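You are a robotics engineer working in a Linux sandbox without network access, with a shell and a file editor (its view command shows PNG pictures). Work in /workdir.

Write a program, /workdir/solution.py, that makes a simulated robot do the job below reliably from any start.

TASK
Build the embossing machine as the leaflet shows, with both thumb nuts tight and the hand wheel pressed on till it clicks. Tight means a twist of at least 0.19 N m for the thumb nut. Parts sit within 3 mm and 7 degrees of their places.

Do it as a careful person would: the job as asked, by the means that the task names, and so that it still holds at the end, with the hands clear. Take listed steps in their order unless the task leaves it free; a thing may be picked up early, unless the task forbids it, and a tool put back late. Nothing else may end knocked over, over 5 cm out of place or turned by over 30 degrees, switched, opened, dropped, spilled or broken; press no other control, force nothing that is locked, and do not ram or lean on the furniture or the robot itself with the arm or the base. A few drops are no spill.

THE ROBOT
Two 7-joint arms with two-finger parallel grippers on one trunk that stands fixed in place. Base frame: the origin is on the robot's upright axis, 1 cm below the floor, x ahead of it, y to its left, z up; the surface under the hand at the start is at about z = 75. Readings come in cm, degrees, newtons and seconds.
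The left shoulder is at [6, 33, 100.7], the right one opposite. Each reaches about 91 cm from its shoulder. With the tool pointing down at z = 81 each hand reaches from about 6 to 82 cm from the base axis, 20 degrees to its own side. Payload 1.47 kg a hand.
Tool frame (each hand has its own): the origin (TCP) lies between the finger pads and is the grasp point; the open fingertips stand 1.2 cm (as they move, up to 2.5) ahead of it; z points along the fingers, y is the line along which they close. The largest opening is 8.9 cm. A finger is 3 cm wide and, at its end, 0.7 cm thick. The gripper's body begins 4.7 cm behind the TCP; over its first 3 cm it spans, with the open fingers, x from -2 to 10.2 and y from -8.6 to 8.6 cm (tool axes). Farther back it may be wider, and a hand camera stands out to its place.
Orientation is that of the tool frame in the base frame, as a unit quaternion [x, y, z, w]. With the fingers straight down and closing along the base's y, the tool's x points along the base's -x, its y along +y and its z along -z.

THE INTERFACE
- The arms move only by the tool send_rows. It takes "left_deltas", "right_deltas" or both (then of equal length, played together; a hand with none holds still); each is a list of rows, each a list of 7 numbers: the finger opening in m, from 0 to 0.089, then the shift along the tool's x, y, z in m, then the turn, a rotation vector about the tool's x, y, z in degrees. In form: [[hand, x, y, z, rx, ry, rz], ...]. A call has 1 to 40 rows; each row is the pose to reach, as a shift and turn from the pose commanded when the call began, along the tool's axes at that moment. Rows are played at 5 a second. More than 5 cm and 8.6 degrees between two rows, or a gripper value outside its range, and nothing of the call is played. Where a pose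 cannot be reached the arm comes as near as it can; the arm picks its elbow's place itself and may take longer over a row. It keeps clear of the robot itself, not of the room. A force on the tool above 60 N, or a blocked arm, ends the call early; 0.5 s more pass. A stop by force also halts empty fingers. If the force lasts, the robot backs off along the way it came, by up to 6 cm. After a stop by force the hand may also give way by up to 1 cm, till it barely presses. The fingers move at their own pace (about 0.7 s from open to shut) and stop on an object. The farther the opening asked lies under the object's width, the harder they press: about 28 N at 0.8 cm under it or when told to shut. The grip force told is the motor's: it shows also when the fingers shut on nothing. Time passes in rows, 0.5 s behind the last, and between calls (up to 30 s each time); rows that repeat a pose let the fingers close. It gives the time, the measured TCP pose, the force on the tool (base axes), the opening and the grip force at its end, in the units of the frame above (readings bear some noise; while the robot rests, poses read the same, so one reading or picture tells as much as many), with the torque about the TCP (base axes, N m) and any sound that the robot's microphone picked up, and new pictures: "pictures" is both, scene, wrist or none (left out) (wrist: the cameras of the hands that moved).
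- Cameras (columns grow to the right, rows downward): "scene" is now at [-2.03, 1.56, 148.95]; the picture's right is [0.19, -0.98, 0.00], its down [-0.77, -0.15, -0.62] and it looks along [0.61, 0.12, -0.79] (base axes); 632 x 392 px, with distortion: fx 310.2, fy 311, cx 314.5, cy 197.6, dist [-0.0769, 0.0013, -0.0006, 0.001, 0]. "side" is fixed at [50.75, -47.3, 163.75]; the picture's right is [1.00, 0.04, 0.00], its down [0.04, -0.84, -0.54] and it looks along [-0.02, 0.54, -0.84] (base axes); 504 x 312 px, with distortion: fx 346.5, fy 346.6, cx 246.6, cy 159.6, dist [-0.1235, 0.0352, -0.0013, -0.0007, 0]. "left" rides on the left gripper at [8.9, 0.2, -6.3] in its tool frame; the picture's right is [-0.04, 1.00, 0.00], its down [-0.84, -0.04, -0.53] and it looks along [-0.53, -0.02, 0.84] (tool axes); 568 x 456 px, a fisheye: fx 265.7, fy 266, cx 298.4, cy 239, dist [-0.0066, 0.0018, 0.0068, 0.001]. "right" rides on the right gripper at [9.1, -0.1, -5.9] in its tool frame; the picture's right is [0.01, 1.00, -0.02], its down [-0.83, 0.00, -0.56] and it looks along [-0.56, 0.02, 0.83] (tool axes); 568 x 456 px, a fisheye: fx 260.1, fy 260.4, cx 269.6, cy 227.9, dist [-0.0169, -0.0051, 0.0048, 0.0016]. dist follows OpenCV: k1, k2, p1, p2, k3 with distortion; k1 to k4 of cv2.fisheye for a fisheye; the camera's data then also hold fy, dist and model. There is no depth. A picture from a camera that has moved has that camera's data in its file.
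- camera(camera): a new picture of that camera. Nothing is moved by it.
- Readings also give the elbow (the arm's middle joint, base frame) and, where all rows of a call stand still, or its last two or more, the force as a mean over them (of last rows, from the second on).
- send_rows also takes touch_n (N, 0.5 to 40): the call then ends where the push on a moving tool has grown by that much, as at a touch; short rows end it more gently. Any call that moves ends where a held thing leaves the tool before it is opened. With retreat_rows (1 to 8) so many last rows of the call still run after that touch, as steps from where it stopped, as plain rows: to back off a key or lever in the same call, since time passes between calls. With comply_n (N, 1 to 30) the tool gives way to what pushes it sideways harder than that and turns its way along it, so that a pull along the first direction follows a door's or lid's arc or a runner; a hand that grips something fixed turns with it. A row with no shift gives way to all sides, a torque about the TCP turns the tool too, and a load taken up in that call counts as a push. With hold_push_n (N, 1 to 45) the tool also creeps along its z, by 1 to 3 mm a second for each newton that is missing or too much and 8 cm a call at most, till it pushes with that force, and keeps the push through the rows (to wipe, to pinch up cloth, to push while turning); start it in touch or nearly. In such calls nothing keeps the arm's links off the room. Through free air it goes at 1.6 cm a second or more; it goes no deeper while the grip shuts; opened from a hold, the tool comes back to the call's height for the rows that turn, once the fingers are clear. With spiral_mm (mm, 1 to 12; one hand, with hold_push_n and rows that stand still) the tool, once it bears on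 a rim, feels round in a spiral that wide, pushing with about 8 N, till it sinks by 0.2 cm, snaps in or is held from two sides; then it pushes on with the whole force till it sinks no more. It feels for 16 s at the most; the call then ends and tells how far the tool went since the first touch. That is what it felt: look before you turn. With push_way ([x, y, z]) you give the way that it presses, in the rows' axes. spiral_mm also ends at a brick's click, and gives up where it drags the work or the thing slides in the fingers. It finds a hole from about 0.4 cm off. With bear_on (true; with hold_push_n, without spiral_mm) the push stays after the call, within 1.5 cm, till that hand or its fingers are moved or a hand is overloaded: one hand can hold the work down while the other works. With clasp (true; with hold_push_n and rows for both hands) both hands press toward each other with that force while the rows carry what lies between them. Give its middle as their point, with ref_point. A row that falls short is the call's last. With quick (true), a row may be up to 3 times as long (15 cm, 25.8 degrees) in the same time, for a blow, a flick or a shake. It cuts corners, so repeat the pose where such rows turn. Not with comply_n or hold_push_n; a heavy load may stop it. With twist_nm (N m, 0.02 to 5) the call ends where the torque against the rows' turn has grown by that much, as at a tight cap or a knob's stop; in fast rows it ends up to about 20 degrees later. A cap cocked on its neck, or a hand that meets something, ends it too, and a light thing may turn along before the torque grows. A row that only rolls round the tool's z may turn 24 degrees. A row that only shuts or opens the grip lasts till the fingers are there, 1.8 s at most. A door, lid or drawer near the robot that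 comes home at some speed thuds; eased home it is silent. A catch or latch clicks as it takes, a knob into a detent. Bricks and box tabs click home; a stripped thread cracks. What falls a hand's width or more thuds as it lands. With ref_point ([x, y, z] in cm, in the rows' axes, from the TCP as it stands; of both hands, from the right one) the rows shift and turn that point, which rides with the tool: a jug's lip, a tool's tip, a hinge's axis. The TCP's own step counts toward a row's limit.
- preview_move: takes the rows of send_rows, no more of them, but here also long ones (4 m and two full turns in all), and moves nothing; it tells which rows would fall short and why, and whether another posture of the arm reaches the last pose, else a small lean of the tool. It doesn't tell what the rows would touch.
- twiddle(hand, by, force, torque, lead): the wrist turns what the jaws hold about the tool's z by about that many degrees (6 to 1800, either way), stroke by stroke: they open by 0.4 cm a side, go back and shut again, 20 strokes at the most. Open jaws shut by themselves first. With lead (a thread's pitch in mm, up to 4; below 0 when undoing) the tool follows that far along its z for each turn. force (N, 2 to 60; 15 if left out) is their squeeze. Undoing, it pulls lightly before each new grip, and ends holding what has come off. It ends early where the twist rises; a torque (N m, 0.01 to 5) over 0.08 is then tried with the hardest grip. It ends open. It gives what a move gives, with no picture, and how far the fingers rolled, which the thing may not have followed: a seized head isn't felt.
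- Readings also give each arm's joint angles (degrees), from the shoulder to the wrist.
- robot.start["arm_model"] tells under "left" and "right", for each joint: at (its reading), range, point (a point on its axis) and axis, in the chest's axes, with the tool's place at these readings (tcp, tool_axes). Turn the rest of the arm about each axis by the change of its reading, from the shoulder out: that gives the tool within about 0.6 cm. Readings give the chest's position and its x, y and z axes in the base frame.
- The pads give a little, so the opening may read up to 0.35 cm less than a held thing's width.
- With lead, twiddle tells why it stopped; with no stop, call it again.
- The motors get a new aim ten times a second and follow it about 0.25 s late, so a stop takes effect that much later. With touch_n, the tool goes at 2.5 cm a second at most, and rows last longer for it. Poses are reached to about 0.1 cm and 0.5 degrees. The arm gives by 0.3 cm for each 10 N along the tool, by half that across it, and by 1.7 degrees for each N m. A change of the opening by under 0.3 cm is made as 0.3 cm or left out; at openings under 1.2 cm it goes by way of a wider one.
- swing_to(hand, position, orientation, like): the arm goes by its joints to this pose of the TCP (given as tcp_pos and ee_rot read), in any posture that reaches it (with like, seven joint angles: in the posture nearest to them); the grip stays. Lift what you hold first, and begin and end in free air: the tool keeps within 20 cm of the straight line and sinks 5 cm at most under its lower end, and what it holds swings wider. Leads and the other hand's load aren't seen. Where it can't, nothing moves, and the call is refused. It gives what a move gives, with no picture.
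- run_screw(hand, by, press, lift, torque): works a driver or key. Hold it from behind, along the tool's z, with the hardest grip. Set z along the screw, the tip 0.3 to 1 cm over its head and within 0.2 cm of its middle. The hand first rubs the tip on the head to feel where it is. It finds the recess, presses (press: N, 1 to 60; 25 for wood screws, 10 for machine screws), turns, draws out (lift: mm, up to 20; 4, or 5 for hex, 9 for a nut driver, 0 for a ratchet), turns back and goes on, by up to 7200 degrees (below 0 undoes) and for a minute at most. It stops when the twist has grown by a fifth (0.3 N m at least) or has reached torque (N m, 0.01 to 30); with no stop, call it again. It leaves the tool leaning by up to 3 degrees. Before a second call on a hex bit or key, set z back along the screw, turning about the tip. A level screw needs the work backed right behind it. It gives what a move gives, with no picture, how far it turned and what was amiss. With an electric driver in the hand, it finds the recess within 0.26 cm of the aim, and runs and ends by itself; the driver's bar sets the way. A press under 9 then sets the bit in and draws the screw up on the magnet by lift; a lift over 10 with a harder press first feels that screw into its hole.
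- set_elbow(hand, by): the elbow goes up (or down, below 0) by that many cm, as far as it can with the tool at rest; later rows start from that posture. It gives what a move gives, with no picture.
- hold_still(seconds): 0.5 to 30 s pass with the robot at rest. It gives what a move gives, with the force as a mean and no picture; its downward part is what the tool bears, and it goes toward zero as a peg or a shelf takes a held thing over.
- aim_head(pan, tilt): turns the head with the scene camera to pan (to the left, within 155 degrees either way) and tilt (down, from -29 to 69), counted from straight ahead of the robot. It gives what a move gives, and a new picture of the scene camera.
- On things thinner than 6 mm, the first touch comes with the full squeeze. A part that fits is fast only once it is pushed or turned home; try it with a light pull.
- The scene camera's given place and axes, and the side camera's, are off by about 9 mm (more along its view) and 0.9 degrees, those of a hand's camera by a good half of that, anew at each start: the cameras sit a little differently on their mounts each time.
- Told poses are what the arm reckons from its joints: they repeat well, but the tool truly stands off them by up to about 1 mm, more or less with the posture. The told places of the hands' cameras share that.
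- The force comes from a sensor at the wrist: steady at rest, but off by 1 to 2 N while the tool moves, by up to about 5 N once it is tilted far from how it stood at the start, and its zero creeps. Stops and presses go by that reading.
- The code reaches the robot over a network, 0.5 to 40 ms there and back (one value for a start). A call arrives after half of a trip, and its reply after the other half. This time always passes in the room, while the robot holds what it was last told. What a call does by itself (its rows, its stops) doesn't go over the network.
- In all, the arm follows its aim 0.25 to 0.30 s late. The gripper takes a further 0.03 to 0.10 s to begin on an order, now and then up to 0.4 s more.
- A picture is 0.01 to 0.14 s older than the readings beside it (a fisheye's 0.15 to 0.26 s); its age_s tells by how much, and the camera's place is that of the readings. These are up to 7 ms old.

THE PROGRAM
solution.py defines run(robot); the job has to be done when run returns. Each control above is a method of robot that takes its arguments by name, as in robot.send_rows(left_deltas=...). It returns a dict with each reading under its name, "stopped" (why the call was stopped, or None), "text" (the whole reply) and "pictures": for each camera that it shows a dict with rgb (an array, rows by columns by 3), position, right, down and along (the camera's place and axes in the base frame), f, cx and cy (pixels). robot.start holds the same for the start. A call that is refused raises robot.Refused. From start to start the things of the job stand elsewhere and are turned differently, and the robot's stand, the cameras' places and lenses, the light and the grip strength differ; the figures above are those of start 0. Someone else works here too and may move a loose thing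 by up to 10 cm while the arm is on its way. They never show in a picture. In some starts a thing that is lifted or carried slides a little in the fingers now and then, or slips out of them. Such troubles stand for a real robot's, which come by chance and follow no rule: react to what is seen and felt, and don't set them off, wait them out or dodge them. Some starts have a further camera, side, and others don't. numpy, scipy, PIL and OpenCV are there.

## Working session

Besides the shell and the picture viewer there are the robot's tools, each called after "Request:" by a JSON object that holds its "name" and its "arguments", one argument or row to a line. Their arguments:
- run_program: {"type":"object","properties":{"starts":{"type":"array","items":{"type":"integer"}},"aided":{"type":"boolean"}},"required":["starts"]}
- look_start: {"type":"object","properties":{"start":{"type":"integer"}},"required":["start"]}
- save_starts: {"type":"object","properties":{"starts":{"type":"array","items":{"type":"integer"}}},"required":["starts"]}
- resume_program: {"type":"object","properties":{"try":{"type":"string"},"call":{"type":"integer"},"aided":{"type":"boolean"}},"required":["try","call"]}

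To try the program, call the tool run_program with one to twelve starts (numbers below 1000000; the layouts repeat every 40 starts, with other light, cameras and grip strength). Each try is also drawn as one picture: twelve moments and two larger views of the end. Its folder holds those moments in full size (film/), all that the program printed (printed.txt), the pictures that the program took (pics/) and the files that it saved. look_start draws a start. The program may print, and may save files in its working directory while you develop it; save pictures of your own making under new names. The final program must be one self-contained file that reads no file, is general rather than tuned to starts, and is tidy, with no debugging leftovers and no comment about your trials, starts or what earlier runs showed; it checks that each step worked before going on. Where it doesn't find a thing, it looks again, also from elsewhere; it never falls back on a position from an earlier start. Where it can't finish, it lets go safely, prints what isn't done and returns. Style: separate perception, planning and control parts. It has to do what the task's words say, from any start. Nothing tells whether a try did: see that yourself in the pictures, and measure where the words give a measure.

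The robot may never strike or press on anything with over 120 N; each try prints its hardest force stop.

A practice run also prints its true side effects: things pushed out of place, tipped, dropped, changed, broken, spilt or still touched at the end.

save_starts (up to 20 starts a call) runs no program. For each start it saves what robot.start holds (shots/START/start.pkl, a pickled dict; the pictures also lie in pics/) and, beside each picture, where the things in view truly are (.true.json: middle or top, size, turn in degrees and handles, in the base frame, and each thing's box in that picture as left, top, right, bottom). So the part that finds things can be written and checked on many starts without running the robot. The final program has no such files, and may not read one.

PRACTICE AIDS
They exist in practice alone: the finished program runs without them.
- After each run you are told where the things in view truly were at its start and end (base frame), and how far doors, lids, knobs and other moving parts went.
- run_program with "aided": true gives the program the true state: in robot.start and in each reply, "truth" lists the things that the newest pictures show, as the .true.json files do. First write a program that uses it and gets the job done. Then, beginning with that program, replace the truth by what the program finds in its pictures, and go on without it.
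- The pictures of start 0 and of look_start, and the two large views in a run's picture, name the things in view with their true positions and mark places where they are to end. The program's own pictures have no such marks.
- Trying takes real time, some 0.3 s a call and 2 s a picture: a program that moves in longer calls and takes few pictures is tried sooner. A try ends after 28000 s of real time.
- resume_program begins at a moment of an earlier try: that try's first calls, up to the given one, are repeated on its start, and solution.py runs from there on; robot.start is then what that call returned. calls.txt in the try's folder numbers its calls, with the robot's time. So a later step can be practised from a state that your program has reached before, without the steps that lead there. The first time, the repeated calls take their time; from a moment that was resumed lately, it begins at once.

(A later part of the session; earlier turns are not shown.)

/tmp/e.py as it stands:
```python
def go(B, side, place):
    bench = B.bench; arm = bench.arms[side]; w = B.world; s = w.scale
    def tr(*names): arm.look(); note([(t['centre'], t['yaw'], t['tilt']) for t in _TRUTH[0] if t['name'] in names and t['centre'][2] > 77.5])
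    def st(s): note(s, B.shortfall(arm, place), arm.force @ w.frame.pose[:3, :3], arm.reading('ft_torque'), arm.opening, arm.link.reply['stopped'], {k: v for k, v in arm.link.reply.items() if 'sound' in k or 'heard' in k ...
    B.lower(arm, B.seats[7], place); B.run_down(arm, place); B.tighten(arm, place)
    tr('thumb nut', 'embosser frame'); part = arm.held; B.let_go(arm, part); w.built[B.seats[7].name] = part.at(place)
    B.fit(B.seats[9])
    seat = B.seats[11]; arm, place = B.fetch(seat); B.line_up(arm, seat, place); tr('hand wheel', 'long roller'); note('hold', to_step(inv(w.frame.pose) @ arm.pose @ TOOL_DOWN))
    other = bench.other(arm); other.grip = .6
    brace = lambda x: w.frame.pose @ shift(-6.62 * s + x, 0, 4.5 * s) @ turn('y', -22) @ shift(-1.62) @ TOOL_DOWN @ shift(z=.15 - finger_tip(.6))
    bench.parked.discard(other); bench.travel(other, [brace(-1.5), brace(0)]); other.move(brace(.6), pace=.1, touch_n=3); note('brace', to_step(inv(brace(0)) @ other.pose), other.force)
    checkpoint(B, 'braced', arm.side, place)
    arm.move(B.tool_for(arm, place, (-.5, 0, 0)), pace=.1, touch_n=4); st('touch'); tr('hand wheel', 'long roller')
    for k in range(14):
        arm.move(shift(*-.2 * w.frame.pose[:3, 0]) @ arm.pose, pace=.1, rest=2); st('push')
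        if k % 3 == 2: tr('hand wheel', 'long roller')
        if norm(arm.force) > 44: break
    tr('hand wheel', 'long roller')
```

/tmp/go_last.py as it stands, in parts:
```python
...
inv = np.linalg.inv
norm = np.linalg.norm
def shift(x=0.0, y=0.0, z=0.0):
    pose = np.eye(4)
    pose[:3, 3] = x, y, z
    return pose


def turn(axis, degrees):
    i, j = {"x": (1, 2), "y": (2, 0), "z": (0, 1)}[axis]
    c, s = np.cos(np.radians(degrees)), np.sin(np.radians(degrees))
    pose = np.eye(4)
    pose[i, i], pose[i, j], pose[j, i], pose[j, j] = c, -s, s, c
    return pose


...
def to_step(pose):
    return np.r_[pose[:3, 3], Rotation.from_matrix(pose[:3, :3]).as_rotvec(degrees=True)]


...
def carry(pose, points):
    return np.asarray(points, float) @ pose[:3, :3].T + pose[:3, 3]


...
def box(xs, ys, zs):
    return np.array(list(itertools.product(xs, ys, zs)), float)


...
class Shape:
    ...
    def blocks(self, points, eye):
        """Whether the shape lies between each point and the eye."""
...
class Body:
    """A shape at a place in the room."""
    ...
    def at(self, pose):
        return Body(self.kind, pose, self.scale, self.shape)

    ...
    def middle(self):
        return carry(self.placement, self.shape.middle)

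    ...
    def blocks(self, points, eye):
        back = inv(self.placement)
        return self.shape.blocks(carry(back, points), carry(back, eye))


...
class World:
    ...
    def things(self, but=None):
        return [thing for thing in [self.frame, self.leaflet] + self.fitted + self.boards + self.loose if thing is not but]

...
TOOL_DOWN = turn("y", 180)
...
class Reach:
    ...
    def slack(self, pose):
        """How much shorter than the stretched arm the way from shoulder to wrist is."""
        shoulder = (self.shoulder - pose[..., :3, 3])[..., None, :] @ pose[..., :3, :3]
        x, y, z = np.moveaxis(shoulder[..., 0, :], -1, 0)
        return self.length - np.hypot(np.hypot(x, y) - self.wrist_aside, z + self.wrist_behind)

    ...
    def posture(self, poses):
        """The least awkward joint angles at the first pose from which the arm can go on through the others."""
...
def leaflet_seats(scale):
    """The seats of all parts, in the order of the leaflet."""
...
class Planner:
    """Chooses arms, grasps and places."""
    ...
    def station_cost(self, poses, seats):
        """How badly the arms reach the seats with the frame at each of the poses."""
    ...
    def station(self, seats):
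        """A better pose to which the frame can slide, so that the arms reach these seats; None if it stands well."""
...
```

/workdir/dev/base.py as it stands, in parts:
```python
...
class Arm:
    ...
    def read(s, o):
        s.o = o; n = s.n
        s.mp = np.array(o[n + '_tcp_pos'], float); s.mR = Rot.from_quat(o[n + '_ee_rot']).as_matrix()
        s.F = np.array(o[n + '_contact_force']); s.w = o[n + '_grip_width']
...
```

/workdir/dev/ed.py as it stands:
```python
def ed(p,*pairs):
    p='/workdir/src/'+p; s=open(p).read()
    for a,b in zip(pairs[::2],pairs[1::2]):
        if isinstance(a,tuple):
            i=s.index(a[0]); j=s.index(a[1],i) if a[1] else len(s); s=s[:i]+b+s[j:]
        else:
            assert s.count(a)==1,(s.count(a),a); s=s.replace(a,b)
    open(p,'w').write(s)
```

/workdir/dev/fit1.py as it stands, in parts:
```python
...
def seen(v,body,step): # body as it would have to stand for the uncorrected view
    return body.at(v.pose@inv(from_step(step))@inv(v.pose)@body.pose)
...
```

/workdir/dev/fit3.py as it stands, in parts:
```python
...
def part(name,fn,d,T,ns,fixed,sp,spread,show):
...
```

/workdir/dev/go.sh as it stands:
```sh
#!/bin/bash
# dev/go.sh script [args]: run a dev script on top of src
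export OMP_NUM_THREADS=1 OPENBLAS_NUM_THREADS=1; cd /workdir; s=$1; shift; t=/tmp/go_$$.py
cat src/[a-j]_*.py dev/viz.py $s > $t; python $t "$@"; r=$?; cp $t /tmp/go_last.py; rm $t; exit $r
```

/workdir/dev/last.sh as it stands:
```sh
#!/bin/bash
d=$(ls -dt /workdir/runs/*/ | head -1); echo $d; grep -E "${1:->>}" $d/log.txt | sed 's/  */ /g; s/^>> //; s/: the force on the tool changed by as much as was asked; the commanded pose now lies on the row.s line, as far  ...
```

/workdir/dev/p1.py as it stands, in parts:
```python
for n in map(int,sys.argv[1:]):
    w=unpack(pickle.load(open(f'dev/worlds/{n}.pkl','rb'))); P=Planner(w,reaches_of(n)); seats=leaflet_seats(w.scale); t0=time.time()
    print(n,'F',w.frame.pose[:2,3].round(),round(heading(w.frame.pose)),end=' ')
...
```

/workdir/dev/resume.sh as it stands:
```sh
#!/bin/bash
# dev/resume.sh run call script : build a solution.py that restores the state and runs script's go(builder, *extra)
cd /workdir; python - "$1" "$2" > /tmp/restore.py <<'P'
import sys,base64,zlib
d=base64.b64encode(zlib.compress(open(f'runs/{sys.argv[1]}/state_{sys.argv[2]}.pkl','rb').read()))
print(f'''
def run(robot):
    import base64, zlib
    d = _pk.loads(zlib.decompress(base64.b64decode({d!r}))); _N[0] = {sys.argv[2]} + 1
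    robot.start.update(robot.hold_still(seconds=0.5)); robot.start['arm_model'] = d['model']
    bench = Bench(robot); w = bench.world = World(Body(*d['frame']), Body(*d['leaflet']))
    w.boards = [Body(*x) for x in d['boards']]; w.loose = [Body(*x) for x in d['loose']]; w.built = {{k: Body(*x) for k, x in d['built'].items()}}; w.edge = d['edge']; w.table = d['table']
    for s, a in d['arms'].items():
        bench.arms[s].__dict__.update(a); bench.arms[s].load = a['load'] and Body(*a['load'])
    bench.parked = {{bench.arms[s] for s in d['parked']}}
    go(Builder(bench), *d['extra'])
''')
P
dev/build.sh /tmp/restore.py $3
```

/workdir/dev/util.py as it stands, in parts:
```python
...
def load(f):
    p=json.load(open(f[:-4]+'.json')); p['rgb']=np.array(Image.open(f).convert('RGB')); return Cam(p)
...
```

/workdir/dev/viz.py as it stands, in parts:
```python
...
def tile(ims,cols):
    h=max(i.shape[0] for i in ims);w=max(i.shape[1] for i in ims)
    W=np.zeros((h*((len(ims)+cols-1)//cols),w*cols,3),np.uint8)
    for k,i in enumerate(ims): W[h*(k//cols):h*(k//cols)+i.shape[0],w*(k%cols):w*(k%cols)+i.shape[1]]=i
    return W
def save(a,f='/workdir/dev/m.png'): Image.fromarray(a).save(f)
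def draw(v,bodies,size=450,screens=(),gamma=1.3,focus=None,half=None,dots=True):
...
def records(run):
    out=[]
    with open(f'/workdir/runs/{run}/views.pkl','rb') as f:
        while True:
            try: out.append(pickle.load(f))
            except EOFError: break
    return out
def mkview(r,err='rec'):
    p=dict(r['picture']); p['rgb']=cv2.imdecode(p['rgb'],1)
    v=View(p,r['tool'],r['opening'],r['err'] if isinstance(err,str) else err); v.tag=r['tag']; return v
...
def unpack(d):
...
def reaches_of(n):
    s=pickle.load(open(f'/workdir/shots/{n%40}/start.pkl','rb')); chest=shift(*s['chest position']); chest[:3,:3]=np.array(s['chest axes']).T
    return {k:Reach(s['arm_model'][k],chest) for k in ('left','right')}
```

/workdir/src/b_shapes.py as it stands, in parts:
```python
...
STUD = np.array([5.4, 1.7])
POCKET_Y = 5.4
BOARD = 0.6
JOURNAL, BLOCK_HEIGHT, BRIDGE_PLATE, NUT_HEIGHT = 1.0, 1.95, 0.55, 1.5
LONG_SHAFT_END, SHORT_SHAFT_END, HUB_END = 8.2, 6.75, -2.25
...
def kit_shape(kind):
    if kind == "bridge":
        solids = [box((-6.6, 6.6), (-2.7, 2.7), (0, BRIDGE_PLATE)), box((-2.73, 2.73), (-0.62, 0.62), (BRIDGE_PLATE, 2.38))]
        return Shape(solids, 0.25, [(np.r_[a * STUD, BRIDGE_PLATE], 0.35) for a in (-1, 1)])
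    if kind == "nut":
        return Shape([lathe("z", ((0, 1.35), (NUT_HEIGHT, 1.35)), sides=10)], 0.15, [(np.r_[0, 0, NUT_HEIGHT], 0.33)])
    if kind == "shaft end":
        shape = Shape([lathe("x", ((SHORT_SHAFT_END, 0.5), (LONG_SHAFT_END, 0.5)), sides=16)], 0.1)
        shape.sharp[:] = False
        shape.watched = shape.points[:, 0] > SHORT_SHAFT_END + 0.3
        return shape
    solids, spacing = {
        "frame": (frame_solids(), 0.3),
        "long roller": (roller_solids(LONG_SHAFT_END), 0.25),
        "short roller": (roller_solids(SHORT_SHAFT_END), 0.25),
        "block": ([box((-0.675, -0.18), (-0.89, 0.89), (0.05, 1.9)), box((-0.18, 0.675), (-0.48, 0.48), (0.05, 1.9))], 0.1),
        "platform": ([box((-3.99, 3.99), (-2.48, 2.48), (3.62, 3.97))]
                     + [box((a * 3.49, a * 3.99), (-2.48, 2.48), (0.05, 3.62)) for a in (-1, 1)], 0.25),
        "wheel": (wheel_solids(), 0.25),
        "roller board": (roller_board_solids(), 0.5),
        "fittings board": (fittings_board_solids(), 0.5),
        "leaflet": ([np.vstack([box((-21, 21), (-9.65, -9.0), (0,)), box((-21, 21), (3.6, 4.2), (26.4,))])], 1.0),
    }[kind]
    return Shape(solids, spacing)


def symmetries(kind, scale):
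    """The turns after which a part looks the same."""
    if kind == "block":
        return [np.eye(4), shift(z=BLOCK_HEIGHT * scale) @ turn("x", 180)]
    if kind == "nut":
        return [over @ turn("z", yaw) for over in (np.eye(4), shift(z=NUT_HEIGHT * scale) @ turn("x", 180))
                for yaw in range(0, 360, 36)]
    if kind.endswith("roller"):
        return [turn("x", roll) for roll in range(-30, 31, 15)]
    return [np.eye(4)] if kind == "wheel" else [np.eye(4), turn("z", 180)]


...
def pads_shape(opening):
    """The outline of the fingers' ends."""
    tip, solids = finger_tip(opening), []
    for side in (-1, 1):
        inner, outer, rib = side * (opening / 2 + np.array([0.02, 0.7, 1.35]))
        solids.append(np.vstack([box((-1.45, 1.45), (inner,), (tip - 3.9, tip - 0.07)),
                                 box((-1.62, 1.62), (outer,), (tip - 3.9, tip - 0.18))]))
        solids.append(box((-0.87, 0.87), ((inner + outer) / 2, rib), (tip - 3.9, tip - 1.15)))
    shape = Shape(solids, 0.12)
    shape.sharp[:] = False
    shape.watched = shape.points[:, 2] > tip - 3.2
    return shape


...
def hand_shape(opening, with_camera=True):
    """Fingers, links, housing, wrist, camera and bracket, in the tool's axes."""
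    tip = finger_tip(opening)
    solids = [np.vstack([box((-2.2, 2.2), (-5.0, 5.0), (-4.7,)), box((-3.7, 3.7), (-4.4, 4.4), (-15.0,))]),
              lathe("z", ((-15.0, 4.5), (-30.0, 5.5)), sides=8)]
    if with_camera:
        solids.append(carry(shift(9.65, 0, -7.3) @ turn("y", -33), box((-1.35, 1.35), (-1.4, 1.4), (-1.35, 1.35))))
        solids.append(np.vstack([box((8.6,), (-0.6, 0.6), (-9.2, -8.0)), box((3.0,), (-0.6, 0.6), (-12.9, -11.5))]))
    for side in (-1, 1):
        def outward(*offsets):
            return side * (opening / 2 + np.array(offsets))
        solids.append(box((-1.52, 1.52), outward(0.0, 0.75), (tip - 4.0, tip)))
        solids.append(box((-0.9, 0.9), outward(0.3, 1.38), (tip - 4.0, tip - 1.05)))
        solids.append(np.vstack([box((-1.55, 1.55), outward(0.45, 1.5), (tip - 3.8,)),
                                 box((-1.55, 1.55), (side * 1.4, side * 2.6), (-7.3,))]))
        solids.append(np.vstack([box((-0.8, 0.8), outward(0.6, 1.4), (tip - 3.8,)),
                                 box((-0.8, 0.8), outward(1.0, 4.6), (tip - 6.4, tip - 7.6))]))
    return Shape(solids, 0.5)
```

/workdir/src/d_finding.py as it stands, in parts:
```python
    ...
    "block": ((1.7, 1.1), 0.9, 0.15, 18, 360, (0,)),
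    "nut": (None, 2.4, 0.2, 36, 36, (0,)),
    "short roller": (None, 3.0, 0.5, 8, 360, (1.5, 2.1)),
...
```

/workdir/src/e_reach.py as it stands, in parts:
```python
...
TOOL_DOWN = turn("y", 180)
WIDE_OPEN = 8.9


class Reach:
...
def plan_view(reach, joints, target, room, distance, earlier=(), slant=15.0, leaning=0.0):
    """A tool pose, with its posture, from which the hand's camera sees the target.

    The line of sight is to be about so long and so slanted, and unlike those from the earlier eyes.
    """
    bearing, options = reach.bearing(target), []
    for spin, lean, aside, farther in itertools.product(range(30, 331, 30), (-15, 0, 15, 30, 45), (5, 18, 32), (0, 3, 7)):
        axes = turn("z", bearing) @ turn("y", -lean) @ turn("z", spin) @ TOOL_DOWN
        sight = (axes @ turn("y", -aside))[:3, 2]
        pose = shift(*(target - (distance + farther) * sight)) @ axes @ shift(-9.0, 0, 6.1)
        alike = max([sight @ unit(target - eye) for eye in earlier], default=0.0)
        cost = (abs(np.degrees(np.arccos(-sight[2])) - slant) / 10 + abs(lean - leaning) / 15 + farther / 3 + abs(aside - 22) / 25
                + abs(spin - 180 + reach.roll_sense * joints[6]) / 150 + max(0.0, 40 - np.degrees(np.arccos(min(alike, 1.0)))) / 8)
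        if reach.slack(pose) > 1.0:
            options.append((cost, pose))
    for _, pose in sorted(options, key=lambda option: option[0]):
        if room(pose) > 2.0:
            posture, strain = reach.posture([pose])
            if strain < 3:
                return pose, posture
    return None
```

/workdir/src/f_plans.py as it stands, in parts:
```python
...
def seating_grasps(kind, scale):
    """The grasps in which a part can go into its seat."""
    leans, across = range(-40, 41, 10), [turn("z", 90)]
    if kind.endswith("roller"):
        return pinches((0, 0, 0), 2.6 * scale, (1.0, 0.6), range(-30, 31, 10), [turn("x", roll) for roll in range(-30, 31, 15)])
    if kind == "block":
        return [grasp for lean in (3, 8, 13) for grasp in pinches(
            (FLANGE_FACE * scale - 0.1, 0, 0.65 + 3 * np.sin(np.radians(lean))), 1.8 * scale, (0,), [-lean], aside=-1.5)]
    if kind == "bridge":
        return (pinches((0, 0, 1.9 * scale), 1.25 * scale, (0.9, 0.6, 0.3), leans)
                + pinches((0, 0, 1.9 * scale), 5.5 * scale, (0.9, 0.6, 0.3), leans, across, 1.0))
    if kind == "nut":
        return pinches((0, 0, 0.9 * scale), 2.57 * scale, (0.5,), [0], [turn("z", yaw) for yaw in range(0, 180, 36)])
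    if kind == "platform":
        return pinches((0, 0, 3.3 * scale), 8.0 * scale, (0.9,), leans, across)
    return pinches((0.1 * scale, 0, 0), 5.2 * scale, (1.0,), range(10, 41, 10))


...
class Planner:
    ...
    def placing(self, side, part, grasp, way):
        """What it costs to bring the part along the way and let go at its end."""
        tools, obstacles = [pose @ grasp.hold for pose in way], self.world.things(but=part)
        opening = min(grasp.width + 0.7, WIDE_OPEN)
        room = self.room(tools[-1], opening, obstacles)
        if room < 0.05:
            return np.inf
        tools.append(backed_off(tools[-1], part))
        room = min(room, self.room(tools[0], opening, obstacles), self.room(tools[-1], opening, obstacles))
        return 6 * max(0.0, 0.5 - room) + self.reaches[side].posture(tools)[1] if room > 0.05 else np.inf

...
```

Request:
{"name": "resume_program", "arguments": {
  "try": "012_start2",
  "call": 269,
  "aided": true
}}

```text
start 2: the program crashed; ended at 880 s after 176 calls; force stops 0; side effects: emb bridge is still touched; emb table0 is still touched; picture: runs/017_start2/film.png
truly, at the start (base frame, cm): long roller middle [54.4, 11.5, 77.1], turned 165.0 degrees; short roller middle [61.0, 10.5, 77.1], turned 165.0 degrees; top bridge middle [68.3, 1.4, 76.6], turned 74.0 degrees; bearing block middle [49.3, -32.6, 76.0], turned -147.0 degrees; bearing block middle [42.5, -33.0, 76.0], turned -79.0 degrees; bearing block middle [52.1, -50.3, 76.0], turned -118.0 degrees; bearing block middle [47.6, -51.1, 76.0], turned -87.0 degrees; feed platform middle [57.3, -37.4, 77.0], turned -90.0 degrees; feed platform middle [58.7, -49.3, 77.0], turned 82.0 degrees; thumb nut middle [53.0, -45.8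, 75.7], turned 130.0 degrees; thumb nut middle [44.9, -48.6, 75.7], turned -13.0 degrees; hand wheel middle [48.1, -37.2, 78.3], turned 86.0 degrees; embosser frame middle [56.6, -12.8, 80.3], turned -122.0 degrees; fittings board middle [51.2, -43.0, 77.0], turned -94.0 degrees; roller board middle [61.8, 10.0, 75.5], turned -105.0 degrees; embosser leaflet middle [85.8, -16.0, 87.6], turned -109.0 degrees
truly, at the end (base frame, cm): long roller middle [56.1, -13.6, 79.0], turned 148.0 degrees; short roller middle [56.5, -12.9, 82.0], turned 148.0 degrees; top bridge middle [56.4, -13.1, 85.8], turned -122.0 degrees; bearing block middle [59.1, -8.8, 80.5], turned 58.0 degrees; bearing block middle [53.6, -17.5, 80.5], turned -122.0 degrees; feed platform middle [60.8, -15.9, 78.7], turned 58.0 degrees; feed platform middle [58.7, -49.3, 77.0], turned 82.0 degrees; thumb nut middle [57.8, -7.6, 85.9], turned -91.0 degrees; thumb nut middle [44.8, -48.6, 75.7], turned -17.0 degrees; hand wheel middle [48.1, -37.2, 78.3], turned 86.0 degrees; embosser frame middle [56.3, -13.2, 80.3], turned -122.0 degrees; embosser leaflet middle [85.8, -16.0, 87.6], turned -109.0 degrees; roller board middle [61.8, 10.0, 75.5], turned -105.0 degrees; fittings board middle [51.2, -43.0, 77.0], turned -94.0 degrees
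Traceback (most recent call last):
  File "solution.py", line 1875, in run
    go(Builder(bench), *d['extra'])
    ~~^^^^^^^^^^^^^^^^^^^^^^^^^^^^^
  File "solution.py", line 1883, in go
    B.fit(B.seats[9])
    ~~~~~^^^^^^^^^^^^
  File "solution.py", line 1784, in fit
    self.lower(arm, seat, place)
    ~~~~~~~~~~^^^^^^^^^^^^^^^^^^
  File "solution.py", line 1697, in lower
    raise Trouble(f"the {seat.name} does not go in")
<run_path>.Trouble: the rear feed platform does not go in
```

```bash
cd /workdir && dev/last.sh '>>|click|crack' 220
```

```text
/workdir/runs/017_start2/
lower (0, 0) [-0. -0. 0.73]
stroke [-0.02 -0. 0.62] [ -3.9 140.2] 2.66 None
stroke [-0.09 0.02 0.53] [ -8.7 141.1] 2.66 None
stroke [-0.05 0. 0.43] [-12.1 141.5] 2.55 None
stroke [-0.05 0.02 0.31] [-14.2 142. ] 2.74 None
stroke [-0.05 0.01 0.21] [-15.5 142.3] 2.63 None
stroke [-0.11 -0.01 0.13] [-16.2 142.5] 2.66 None
stroke [-0.01 0.03 0.05] [-16.7 142.4] 2.74 None
stroke [-0.04 -0.01 -0.05] [-9.5 97.9] 2.52 stopped in row 17 (right hand): the torque grew by the amount asked; the commanded pose is now the measured one
tighten [ 0.23 0.06 0.15 -0.04] [ 0.03 0.07 -0.06] [-1.06 0. 0.02] 2.74
[([57.8, -7.6, 85.9], -60.0), ([56.4, -13.2, 80.3], -122.0)]
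tighten [ 0.22 0.07 0.04 -0.02] [ 0.03 0.07 -0.07] [-1.04 -0.78 -0.35] 2.74
tighten [ 0.23 0.08 0. -0.05] [ 0.04 0.06 -0.07] [-1.58 -0.17 0.09] 2.74
tighten [0.23 0.13 0.12 0.07] [ 0.04 0.09 -0.07] [ 0.46 -2.51 -0.14] 2.66
[([57.8, -7.6, 85.9], -70.0), ([56.4, -13.2, 80.3], -122.0)]
tighten [ 0.08 -0.12 -0.17 -0.14] [ 0.04 0.02 -0.08] [-1.41 -0.02 -0.16] 2.55
tighten [0.33 0.23 0.11 0.09] [ 0.04 0.01 -0.08] [-1.03 0.23 -0.22] 2.52
tighten [0.49 0.19 0.13 0.14] [ 0.03 0.01 -0.09] [-0.62 0.31 -0.12] 2.55
[([57.8, -7.6, 85.9], -79.0), ([56.4, -13.2, 80.3], -122.0)]
tighten [0.54 0.17 0.26 0.22] [ 0. 0. -0.09] [-0.57 1.01 -0.25] 2.55
tighten [0.47 0.18 0.28 0.17] [-0.06 -0.06 -0.12] [-0.63 1.84 -0.36] 2.63
tighten [0.48 0.14 0.11 0.05] [-0. 0.04 -0.1 ] [-0.62 -1.63 -0.44] 2.74
[([57.8, -7.6, 85.9], -88.0), ([56.4, -13.2, 80.3], -122.0)]
tighten [0.32 0.33 0.19 0.11] [-0.1 -0.07 -0.12] [-0.6 2.7 -2.99] 2.74
tighten [ 0.22 0.01 -0.08 0.07] [ 0.03 -0.01 -0.12] [-2.29 -2.56 -0.12] 2.66
tighten [ 0.1 -0.11 -0.13 -0.14] [-0.02 -0.06 -0.1 ] [-0.74 2.69 -0.09] 2.59
[([57.7, -7.6, 85.9], -88.0), ([56.3, -13.2, 80.3], -122.0)]
tighten [0.47 0.46 0.13 0.05] [ 0.01 -0.05 -0.13] [-0.87 0.25 -0.02] 2.55
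tighten [0.5 0.39 0.24 0.07] [-0.01 -0.03 -0.13] [-0.03 -0.05 -2.74] 2.63
tighten [ 0.51 0.41 0.07 -0.05] [-0.09 -0.01 -0.13] [ 0.36 0.28 -0.18] 2.74
[([57.8, -7.6, 85.9], -91.0), ([56.3, -13.2, 80.3], -122.0)]
[([57.8, -7.6, 85.9], -91.0, 0), ([56.3, -13.2, 80.3], -122.0, 0)]
sight platform 0.73 0.71 [ 0. -0. -0.07 0.63 0.22 0.45] true-est [ 0.04 -0.02 0.08] yaw -0.1 tilt 0
sight platform 0.76 0.84 [-0.01 -0.01 0. 0. -0. -0.14] true-est [ 0.03 -0.04 0.08] yaw 0.0 tilt 0
frame 0.77 [ 0.05 0.01 0.01 0. 0. -0.47] true-est [ 0.04 -0.04 -0.05] yaw -0.1 tilt 0
load 0.69 [ 0.01 0.07 -0.03 -0.01 -0.02 0.02] true-est [ 0.04 -0.03 0. ] yaw 0.3 tilt 1
frame 0.82 [-0.05 -0.06 0.01 0. 0. 0.26] true-est [ 0.09 0.02 -0.06] yaw -0.4 tilt 0
load 0.0 [ 0. 0. 0. 0. -0. 0.] true-est [-0. -0.01 0.04] yaw -0.2 tilt 1
frame 0.83 [ 0.05 0.05 -0. 0. 0. -0.35] true-est [ 0.04 -0.03 -0.06] yaw -0.0 tilt 0
load 0.0 [ 0. 0. 0. 0. -0. 0.] true-est [ 0.07 -0.06 0.03] yaw -0.2 tilt 1
frame 0.8 [-0.03 -0.07 0. 0. 0. 0.31] true-est [ 0.08 0.03 -0.06] yaw -0.3 tilt 0
load 0.0 [ 0. 0. 0. 0. -0. 0.] true-est [0.06 0.05 0.03] yaw -0.2 tilt 1
===== rear feed platform hover call 419 cpu 3
lower (0, 0) [-0. -0.02 0.57]
lower (0.1, 0) [0.1 0.03 0.54]
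lower (-0.1, 0) [-0.14 -0.01 0.53]
lower (0, 0.12) [0.05 0.13 0.56]
lower (0, -0.12) [-0.01 -0.05 0.56]
lower (0.2, 0) [0.23 0.09 0.56]
lower (-0.2, 0) [-0.11 0.05 0.55]
lower (0, 0.24) [-0.01 0.17 0.55]
lower (0, -0.24) [-0.04 -0.18 0.56]
```

```bash
cd /workdir && tail -7 runs/017_start2/log.txt | cut -c1-250; ls runs/017_start2/film; cat > /tmp/a.py <<'E'
R=records('017_start2'); ims=[]
for r in R[-4],R[-1]:
    v=mkview(r); w=unpack(r['state']); l=Body(*r['state']['arms']['right']['load']); ims.append(draw(v,[l.at(v.tool@l.pose),w.frame],640,focus='all')[60:-60]); print(to_step(inv(w.frame.pose)@v.tool@TOOL_DOWN))
f=np.array(Image.open('runs/017_start2/film.png').convert('RGB'))[600:]
save(np.vstack([tile(ims,2),f]))
E
dev/go.sh /tmp/a.py
```

```text
#441 t=874.0 send_rows right n=4 {} p=[61.04, -16.05, 80.92] F=[-1.06, -0.4, 0.01] M=[0.04, -0.17, 0.02] w=8.07/23.1 q=[9, 31, 9, 101, -6, 48, -127] 
#442 t=875.5 send_rows right n=9 {'touch_n': 6.0} p=[61.08, -16.02, 80.55] F=[-1.0, -0.4, 0.5] M=[0.05, -0.14, 0.02] w=8.07/23.5 q=[9, 32, 9, 101, -7, 47, -127] ["stopped in row 5 (right hand): the force on the tool changed by as much as was asked; t
>> lower (0, 0.24) [-0.01  0.17  0.55]
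#443 t=876.7 send_rows right n=3 {} p=[61.1, -16.05, 80.9] F=[-0.6, -0.2, -0.1] M=[0.01, -0.08, 0.01] w=8.07/23.4 q=[9, 32, 10, 101, -7, 48, -127] 
#444 t=878.2 send_rows right n=5 {} p=[60.65, -15.84, 80.9] F=[-0.91, -0.17, -0.06] M=[0.02, -0.15, 0.0] w=8.07/23.2 q=[9, 31, 10, 103, -6, 46, -127] 
#445 t=880.0 send_rows right n=9 {'touch_n': 6.0} p=[60.78, -15.84, 80.56] F=[-1.1, -0.5, 0.6] M=[0.08, -0.13, 0.01] w=8.07/23.6 q=[9, 31, 10, 102, -6, 47, -126] ["stopped in row 6 (right hand): the force on the tool changed by as much as was asked; 
>> lower (0, -0.24) [-0.04 -0.18  0.56]
00_606s.png
01_640s.png
02_640s.png
03_675s.png
04_714s.png
05_714s.png
06_752s.png
07_752s.png
08_793s.png
09_836s.png
10_836s.png
11_880s.png
[-0.075  6.645  9.971  0.173  0.049 90.081]
[-0.013  6.592  7.428 -0.692 -0.198 90.161]
```

View /workdir/dev/m.png

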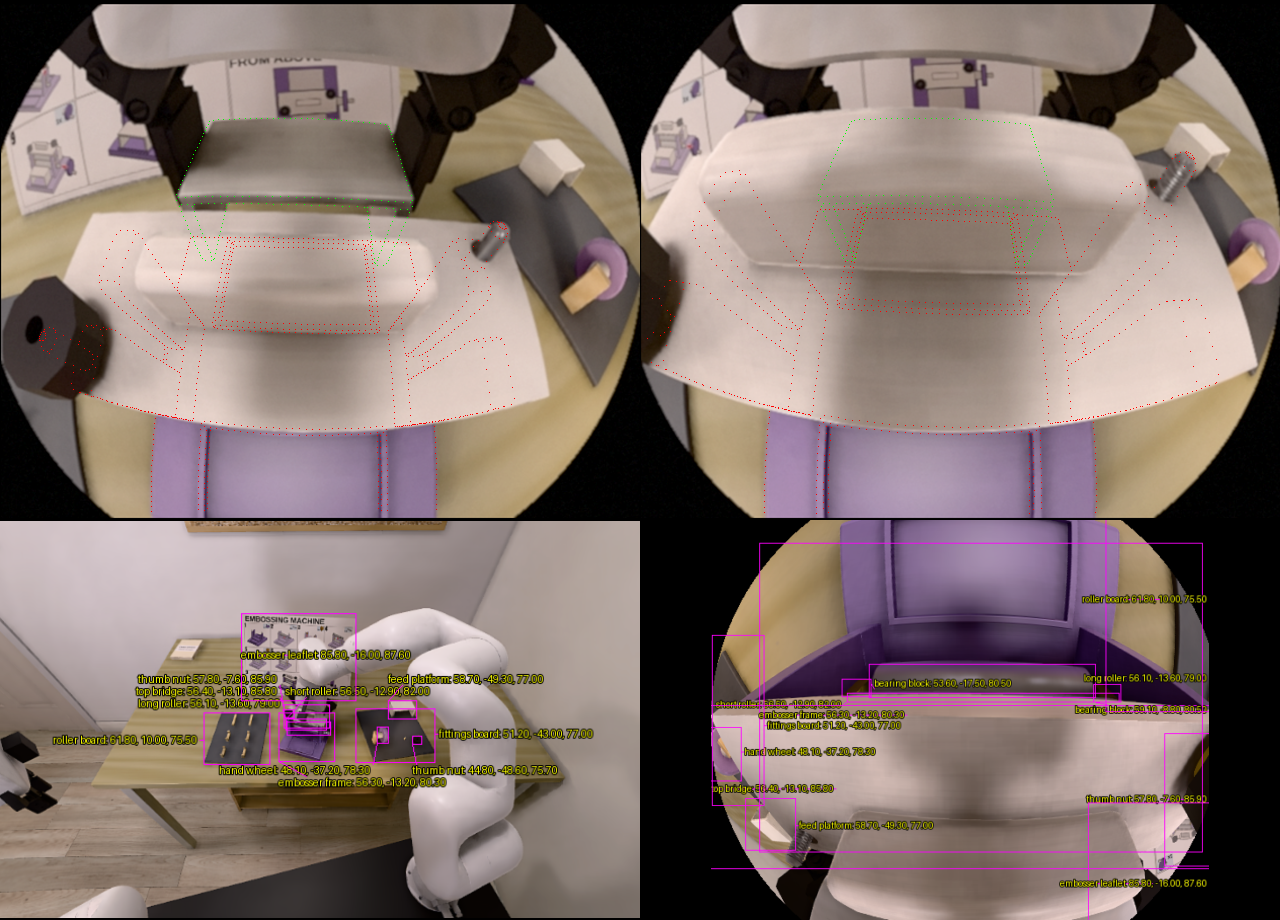

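```bash
cd /workdir && PYTHONPATH=dev python - <<'E'
from ed import ed
ed('b_shapes.py',('        solids.append(carry(shift(9.65','    for side in (-1, 1):\n        def outward'),'''        solids.append(box((7.5, 11.0), (-1.7, 1.7), (-9.2, -4.5)))
        solids.append(np.vstack([box((8.6,), (-0.8, 0.8), (-9.2, -6.0)), box((2.0,), (-0.8, 0.8), (-12.9, -6.0))]))
''','(NUT_HEIGHT, 1.35)), sides=10)','(NUT_HEIGHT, 1.35)), sides=360 // NUT_FLAT)','for yaw in range(0, 360, 36)]','for yaw in range(0, 360, NUT_FLAT)]',
'POCKET_Y = 5.4\n','POCKET_Y = 5.4\nNUT_FLAT = 45\n')
ed('d_finding.py','"nut": (None, 2.4, 0.2, 36, 36, (0,)),','"nut": (None, 2.4, 0.2, 15, NUT_FLAT, (0,)),')
s=open('src/f_plans.py').read().replace(', 36)',', NUT_FLAT)').replace('2.57 * scale','2.5 * scale'); open('src/f_plans.py','w').write(s)
ed('f_plans.py','''        return 6 * max(0.0, 0.5 - room) + self.reaches''','''        hidden = any(obstacle.blocks(part.at(way[0]).middle[None], carry(tools[0], CAMERA))[0] for obstacle in obstacles)
        return 6 * max(0.0, 0.5 - room) + 4 * hidden + self.reaches''')
ed('e_reach.py','WIDE_OPEN = 8.9\n','WIDE_OPEN = 8.9\nCAMERA = np.array([9.0, 0.0, -6.1])\n','@ shift(-9.0, 0, 6.1)','@ shift(*-CAMERA)')
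E
sed -i 's/; B.run_down(arm, place); B.tighten(arm, place)//' /tmp/e.py; dev/resume.sh 012_start2 269 /tmp/e.py
cat > dev/moved.py <<'E'
for run in sys.argv[1:]:
    R=records(run); seen={}; out=[]
    for i,r in enumerate(R):
        for t in r['truth'] or []:
            c=np.array(t['centre']); L=seen.setdefault(t['name'],[])
            if not any(norm(c-p)<.6 for p in L):
                n={'bearing block':4,'thumb nut':2,'feed platform':2}.get(t['name'],1)
                if len(L)>=n and abs(c[2]-L[0][2])<.9: out.append((i,t['name'],t['centre']))
                L.append(c)
    print(run,out)
E
dev/go.sh dev/moved.py 012_start2 012_start17
```

```text
012_start2 [(27, 'bearing block', [43.9, -35.6, 76.0]), (32, 'bearing block', [37.1, -28.4, 75.4]), (48, 'bearing block', [40.1, -27.1, 75.4])]
012_start17 [(15, 'embosser frame', [61.3, -7.7, 81.2]), (51, 'bearing block', [49.1, -20.9, 75.9])]
```

Request:
{"name": "resume_program", "arguments": {
  "try": "012_start2",
  "call": 269,
  "aided": true
}}

```text
start 2: the program ran to its end; ended at 726 s after 71 calls; force stops 0; side effects: emb lower is still touched; emb wheel is still touched; picture: runs/018_start2/film.png
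truly, at the start (base frame, cm): long roller middle [54.4, 11.5, 77.1], turned 165.0 degrees; short roller middle [61.0, 10.5, 77.1], turned 165.0 degrees; top bridge middle [68.3, 1.4, 76.6], turned 74.0 degrees; bearing block middle [49.3, -32.6, 76.0], turned -147.0 degrees; bearing block middle [42.5, -33.0, 76.0], turned -79.0 degrees; bearing block middle [52.1, -50.3, 76.0], turned -118.0 degrees; bearing block middle [47.6, -51.1, 76.0], turned -87.0 degrees; feed platform middle [57.3, -37.4, 77.0], turned -90.0 degrees; feed platform middle [58.7, -49.3, 77.0], turned 82.0 degrees; thumb nut middle [53.0, -45.8, 75.7], turned 130.0 degrees; thumb nut middle [44.9, -48.6, 75.7], turned -13.0 degrees; hand wheel middle [48.1, -37.2, 78.3], turned 86.0 degrees; embosser frame middle [56.6, -12.8, 80.3], turned -122.0 degrees; fittings board middle [51.2, -43.0, 77.0], turned -94.0 degrees; roller board middle [61.8, 10.0, 75.5], turned -105.0 degrees; embosser leaflet middle [85.8, -16.0, 87.6], turned -109.0 degrees
truly, at the end (base frame, cm): long roller middle [57.0, -12.4, 79.0], turned 149.0 degrees; short roller middle [57.4, -11.8, 82.0], turned 149.0 degrees; top bridge middle [57.2, -12.1, 85.8], turned -121.0 degrees; bearing block middle [54.7, -16.3, 83.5], turned -121.0 degrees; bearing block middle [54.6, -16.4, 80.5], turned -121.0 degrees; feed platform middle [61.8, -14.9, 78.2], turned -121.0 degrees; feed platform middle [58.7, -49.3, 77.0], turned 82.0 degrees; thumb nut middle [58.6, -6.5, 86.6], turned 42.0 degrees; thumb nut middle [44.8, -48.5, 75.7], turned -17.0 degrees; hand wheel middle [52.7, -19.4, 79.0], turned -14.0 degrees; embosser frame middle [57.2, -12.0, 80.3], turned -121.0 degrees; roller board middle [61.8, 10.0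, 75.5], turned -105.0 degrees; fittings board middle [51.3, -43.0, 77.0], turned -94.0 degrees; embosser leaflet middle [85.8, -16.0, 87.6], turned -109.0 degrees
```

```bash
cd /workdir && dev/last.sh '>>|click|crack' 260
```

```text
/workdir/runs/018_start2/
lower (0, 0) [-0. -0. 0.73]
[([57.8, -7.6, 86.6], 41.0, 0), ([56.4, -13.1, 80.3], -121.0, 0)]
sight platform 0.76 0.65 [-0.05 -0.09 -0.05 -1.96 1.08 0.18] true-est [ 0.01 -0.03 0.06] yaw 0.2 tilt 0
sight platform 0.71 0.61 [ 0.01 -0. 0. -0. -0. 0.14] true-est [ 0.02 -0.03 0.06] yaw 0.1 tilt 0
frame 0.59 [-0.01 -0.1 0. 0. 0. -0.01] true-est [-0.04 0.1 -0.05] yaw 0.4 tilt 0
load 0.66 [ 0.02 0.08 -0.06 2.53 -0.03 0.03] true-est [0.05 0.05 0.08] yaw 0.3 tilt 2
frame 0.66 [-0.02 -0.02 -0. 0. 0. -0.05] true-est [-0.02 0.12 -0.04] yaw 0.5 tilt 0
load 0.67 [ 0.02 0.01 0.01 -0.01 -0.02 0.02] true-est [0.04 0.02 0.06] yaw 0.3 tilt 1
===== rear feed platform hover call 290 cpu 2
lower (0, 0) [-0.04 0.05 0.14]
check 0.57 0.77 [ 0.02 -0.05 0.11 0.12 -0.09 -0. ] true-est [0.04 0.05 0.15] yaw 0.4 tilt 0
sight wheel 0.71 0.7 [ 0.04 0.01 0. -0.01 0. 0.27] true-est [0.06 0. 0.13] yaw -0.3 tilt 94
sight wheel 0.73 0.77 [-0.02 -0. -0. 0. -0. -0.09] true-est [0.07 0.01 0.13] yaw -0.2 tilt 94
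frame 0.64 [-0.33 0.04 -0. 0. 0. 0.09] true-est [ 0.3 0.04 -0.04] yaw 0.4 tilt 0
load 0.68 [ 0. 0.01 0.12 -0. -0.01 0. ] true-est [ 0.05 0.02 -0. ] yaw 27.5 tilt 91
frame 0.53 [ 0.1 -0.02 -0. 0. 0. 0.51] true-est [ 0.2 0.05 -0.04] yaw -0.2 tilt 0
load 0.7 [-0.09 0.02 -0.01 -0. 0.01 0. ] true-est [0.1 0.01 0.01] yaw 27.5 tilt 91
frame 0.43 [ 0.16 0.03 -0.01 0. 0. -0.77] true-est [ 0.03 0.02 -0.03] yaw 0.6 tilt 0
load 0.72 [ 0. -0.01 -0.01 0. 0.01 -0. ] true-est [0.19 0.02 0.11] yaw 27.9 tilt 91
frame 0.49 [-0.06 0.06 -0.01 0. 0. -0.27] true-est [ 0.09 -0.03 -0.03] yaw 0.9 tilt 0
load 0.72 [-0.01 0. 0.02 0. 0.01 0. ] true-est [ 0.16 -0.06 0.02] yaw 24.5 tilt 91
[([56.2, -13.5, 79.0], 149.0, 90), ([50.3, -22.9, 79.1], -5.0, 91)]
hold [ 11.88 -0. 5.75 15.56 0.21 179.23]
brace [ 0.08 -0.09 0.02 0.3 0.04 -0.19] [1. 0.8 0.3]
===== braced call 319 cpu 4
touch [-0.18 0.02 -0.05] [ 1.07 -1.34 -0.5 ] [-0.07 -0.14 -0.01] 5.25 stopped in row 30 (right hand) touch {}
[([56.1, -13.5, 79.0], 148.0, 90), ([51.8, -20.7, 79.0], -8.0, 90)]
push [-0.2 0.03 -0.05] [ 4.77 -1.6 -0.71] [-0.1 -0.12 0.02] 5.25 None {}
push [-0.21 0.02 -0.07] [ 6.95 -1.72 -0.13] [-0.1 -0.13 0.03] 5.25 None {}
push [-0.26 0.04 -0.08] [10.36 -2.38 0.9 ] [-0.09 -0.13 0.07] 5.25 None {}
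[([56.2, -13.5, 79.0], 148.0, 90), ([51.8, -20.6, 79.0], -27.0, 90)]
push [-0.36 0.04 -0.08] [12.15 -2.34 1.67] [-0.11 -0.12 0.08] 5.25 None {}
push [-0.49 0.09 -0.09] [13.42 -2.2 2.31] [-0.14 -0.12 0.09] 5.25 None {}
push [-0.61 0.09 -0.1 ] [15. -1.93 2.73] [-0.08 -0.16 0.09] 5.25 None {}
[([56.4, -13.2, 79.0], 149.0, 90), ([52.0, -20.3, 79.0], -25.0, 90)]
push [-0.71 0.1 -0.12] [16.33 -1.69 3.23] [-0.07 -0.1 0.08] 5.25 None {}
push [-1. 0.11 -0.05] [16.36 -2.29 4.26] [-0.13 -0.1 0.14] 5.25 None {'heard': 'snap'}
push [-1.06 0.11 -0.08] [18.64 -2.53 4.78] [-0.12 -0.07 0.2 ] 5.25 None {}
[([56.6, -12.9, 79.0], 149.0, 90), ([52.3, -20.0, 79.0], -15.0, 90)]
push [-1.19 0.14 -0.07] [20.05 -2.75 4.98] [-0.14 -0.03 0.23] 5.25 None {}
push [-1.33 0.14 -0.07] [20.78 -2.98 5.27] [-0.19 -0.04 0.24] 5.25 None {}
push [-1.47 0.17 -0.07] [21.5 -2.65 5.4 ] [-0.15 -0.06 0.23] 5.25 None {}
[([56.9, -12.6, 79.0], 149.0, 90), ([52.6, -19.6, 79.0], -15.0, 90)]
push [-1.56 0.2 -0.09] [23.82 -3.25 6.27] [-0.17 -0.04 0.27] 5.25 None {}
push [-1.71 0.2 -0.05] [25.8 -2.95 6.99] [-0.11 -0.04 0.29] 5.25 None {}
[([57.0, -12.4, 79.0], 149.0, 90), ([52.7, -19.4, 79.0], -14.0, 90)]
```

```bash
cd /workdir && cat > /tmp/a.py <<'E'
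def topview(w,P,g=None,k=4):
    im=np.full((100*k//2+60,130*k,3),255,np.uint8); px=lambda p:(int((65-p[1])*k),int((98-p[0])*k))
    for b in w.things()+([w.frame.at(g)] if g is not None else []):
        for s in b.shape.solids:
            c=cv2.convexHull(np.array([px(p) for p in carry(b.placement,s)])); cv2.polylines(im,[c],True,(255,0,0) if g is not None and b.pose is g else (0,0,0),1)
    p,n=w.edge; t=np.array([-n[1],n[0],0]); cv2.line(im,px(p-70*t),px(p+70*t),(0,150,0),1)
    for r in P.reaches.values():
        for h,col in((3,(0,0,255)),(16,(0,200,255))):
            R=max(d for d in np.arange(50,80,.25) if r.slack(shift(r.shoulder[0]+d,r.shoulder[1],w.table+h)@TOOL_DOWN)>.8); cv2.circle(im,px(r.shoulder),int(R*k),col,1)
    return im
E
cat /tmp/a.py >> dev/viz.py; cat > /tmp/a.py <<'E'
ims=[]
for n in (1,10,14,11,12,13,4,5,7):
    w=unpack(pickle.load(open(f'dev/worlds/{n}.pkl','rb'))); P=Planner(w,reaches_of(n)); seats=leaflet_seats(w.scale); g=P.station(seats)
    im=topview(w,P,g); cv2.putText(im,f'{n} {P.station_cost(np.array([w.frame.pose,w.frame.pose if g is None else g]),seats).round(1)}',(5,20),0,.6,(0,0,0),1); ims.append(im)
save(tile(ims,3))
r=P.reaches['left']; print(r.limits.T, r.length)
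for d in np.arange(66,78,1.):
    p=shift(r.shoulder[0]+d,33,90)@turn('z',180)@TOOL_DOWN; q,c=r.posture([p]); print(d,round(r.slack(p),1),q.round(),round(c,1))
E
dev/go.sh /tmp/a.py
```

```text
[[-175. -116. -175.   -3. -175.  -95. -175.]
 [ 175.  118.  175.  181.  175.  178.  175.]] 64.88686265341552
66.0 4.8 [ 0. 42.  0. 68.  0. 70.  0.] 0.0
67.0 3.9 [ 0. 45.  0. 63.  0. 72.  0.] 0.0
68.0 2.9 [ 0. 48.  0. 57.  0. 75.  0.] 0.0
69.0 1.9 [ 0. 52.  0. 51.  0. 77.  0.] 0.1
70.0 0.9 [ 0. 57.  0. 42.  0. 81.  0.] 0.7
71.0 -0.0 [ 0. 67.  0. 23.  0. 90.  0.] inf
72.0 -1.0 [ 0. 63.  0. 31.  0. 85.  0.] inf
73.0 -2.0 [ 0. 75.  0. 10.  0. 95.  0.] inf
74.0 -3.0 [ 0. 75.  0. 10.  0. 95.  0.] inf
75.0 -3.9 [ 0. 75.  0. 10.  0. 94.  0.] inf
76.0 -4.9 [ 0. 75.  0. 10.  0. 94.  0.] inf
77.0 -5.9 [ 0. 75.  0. 10.  0. 94.  0.] inf
```

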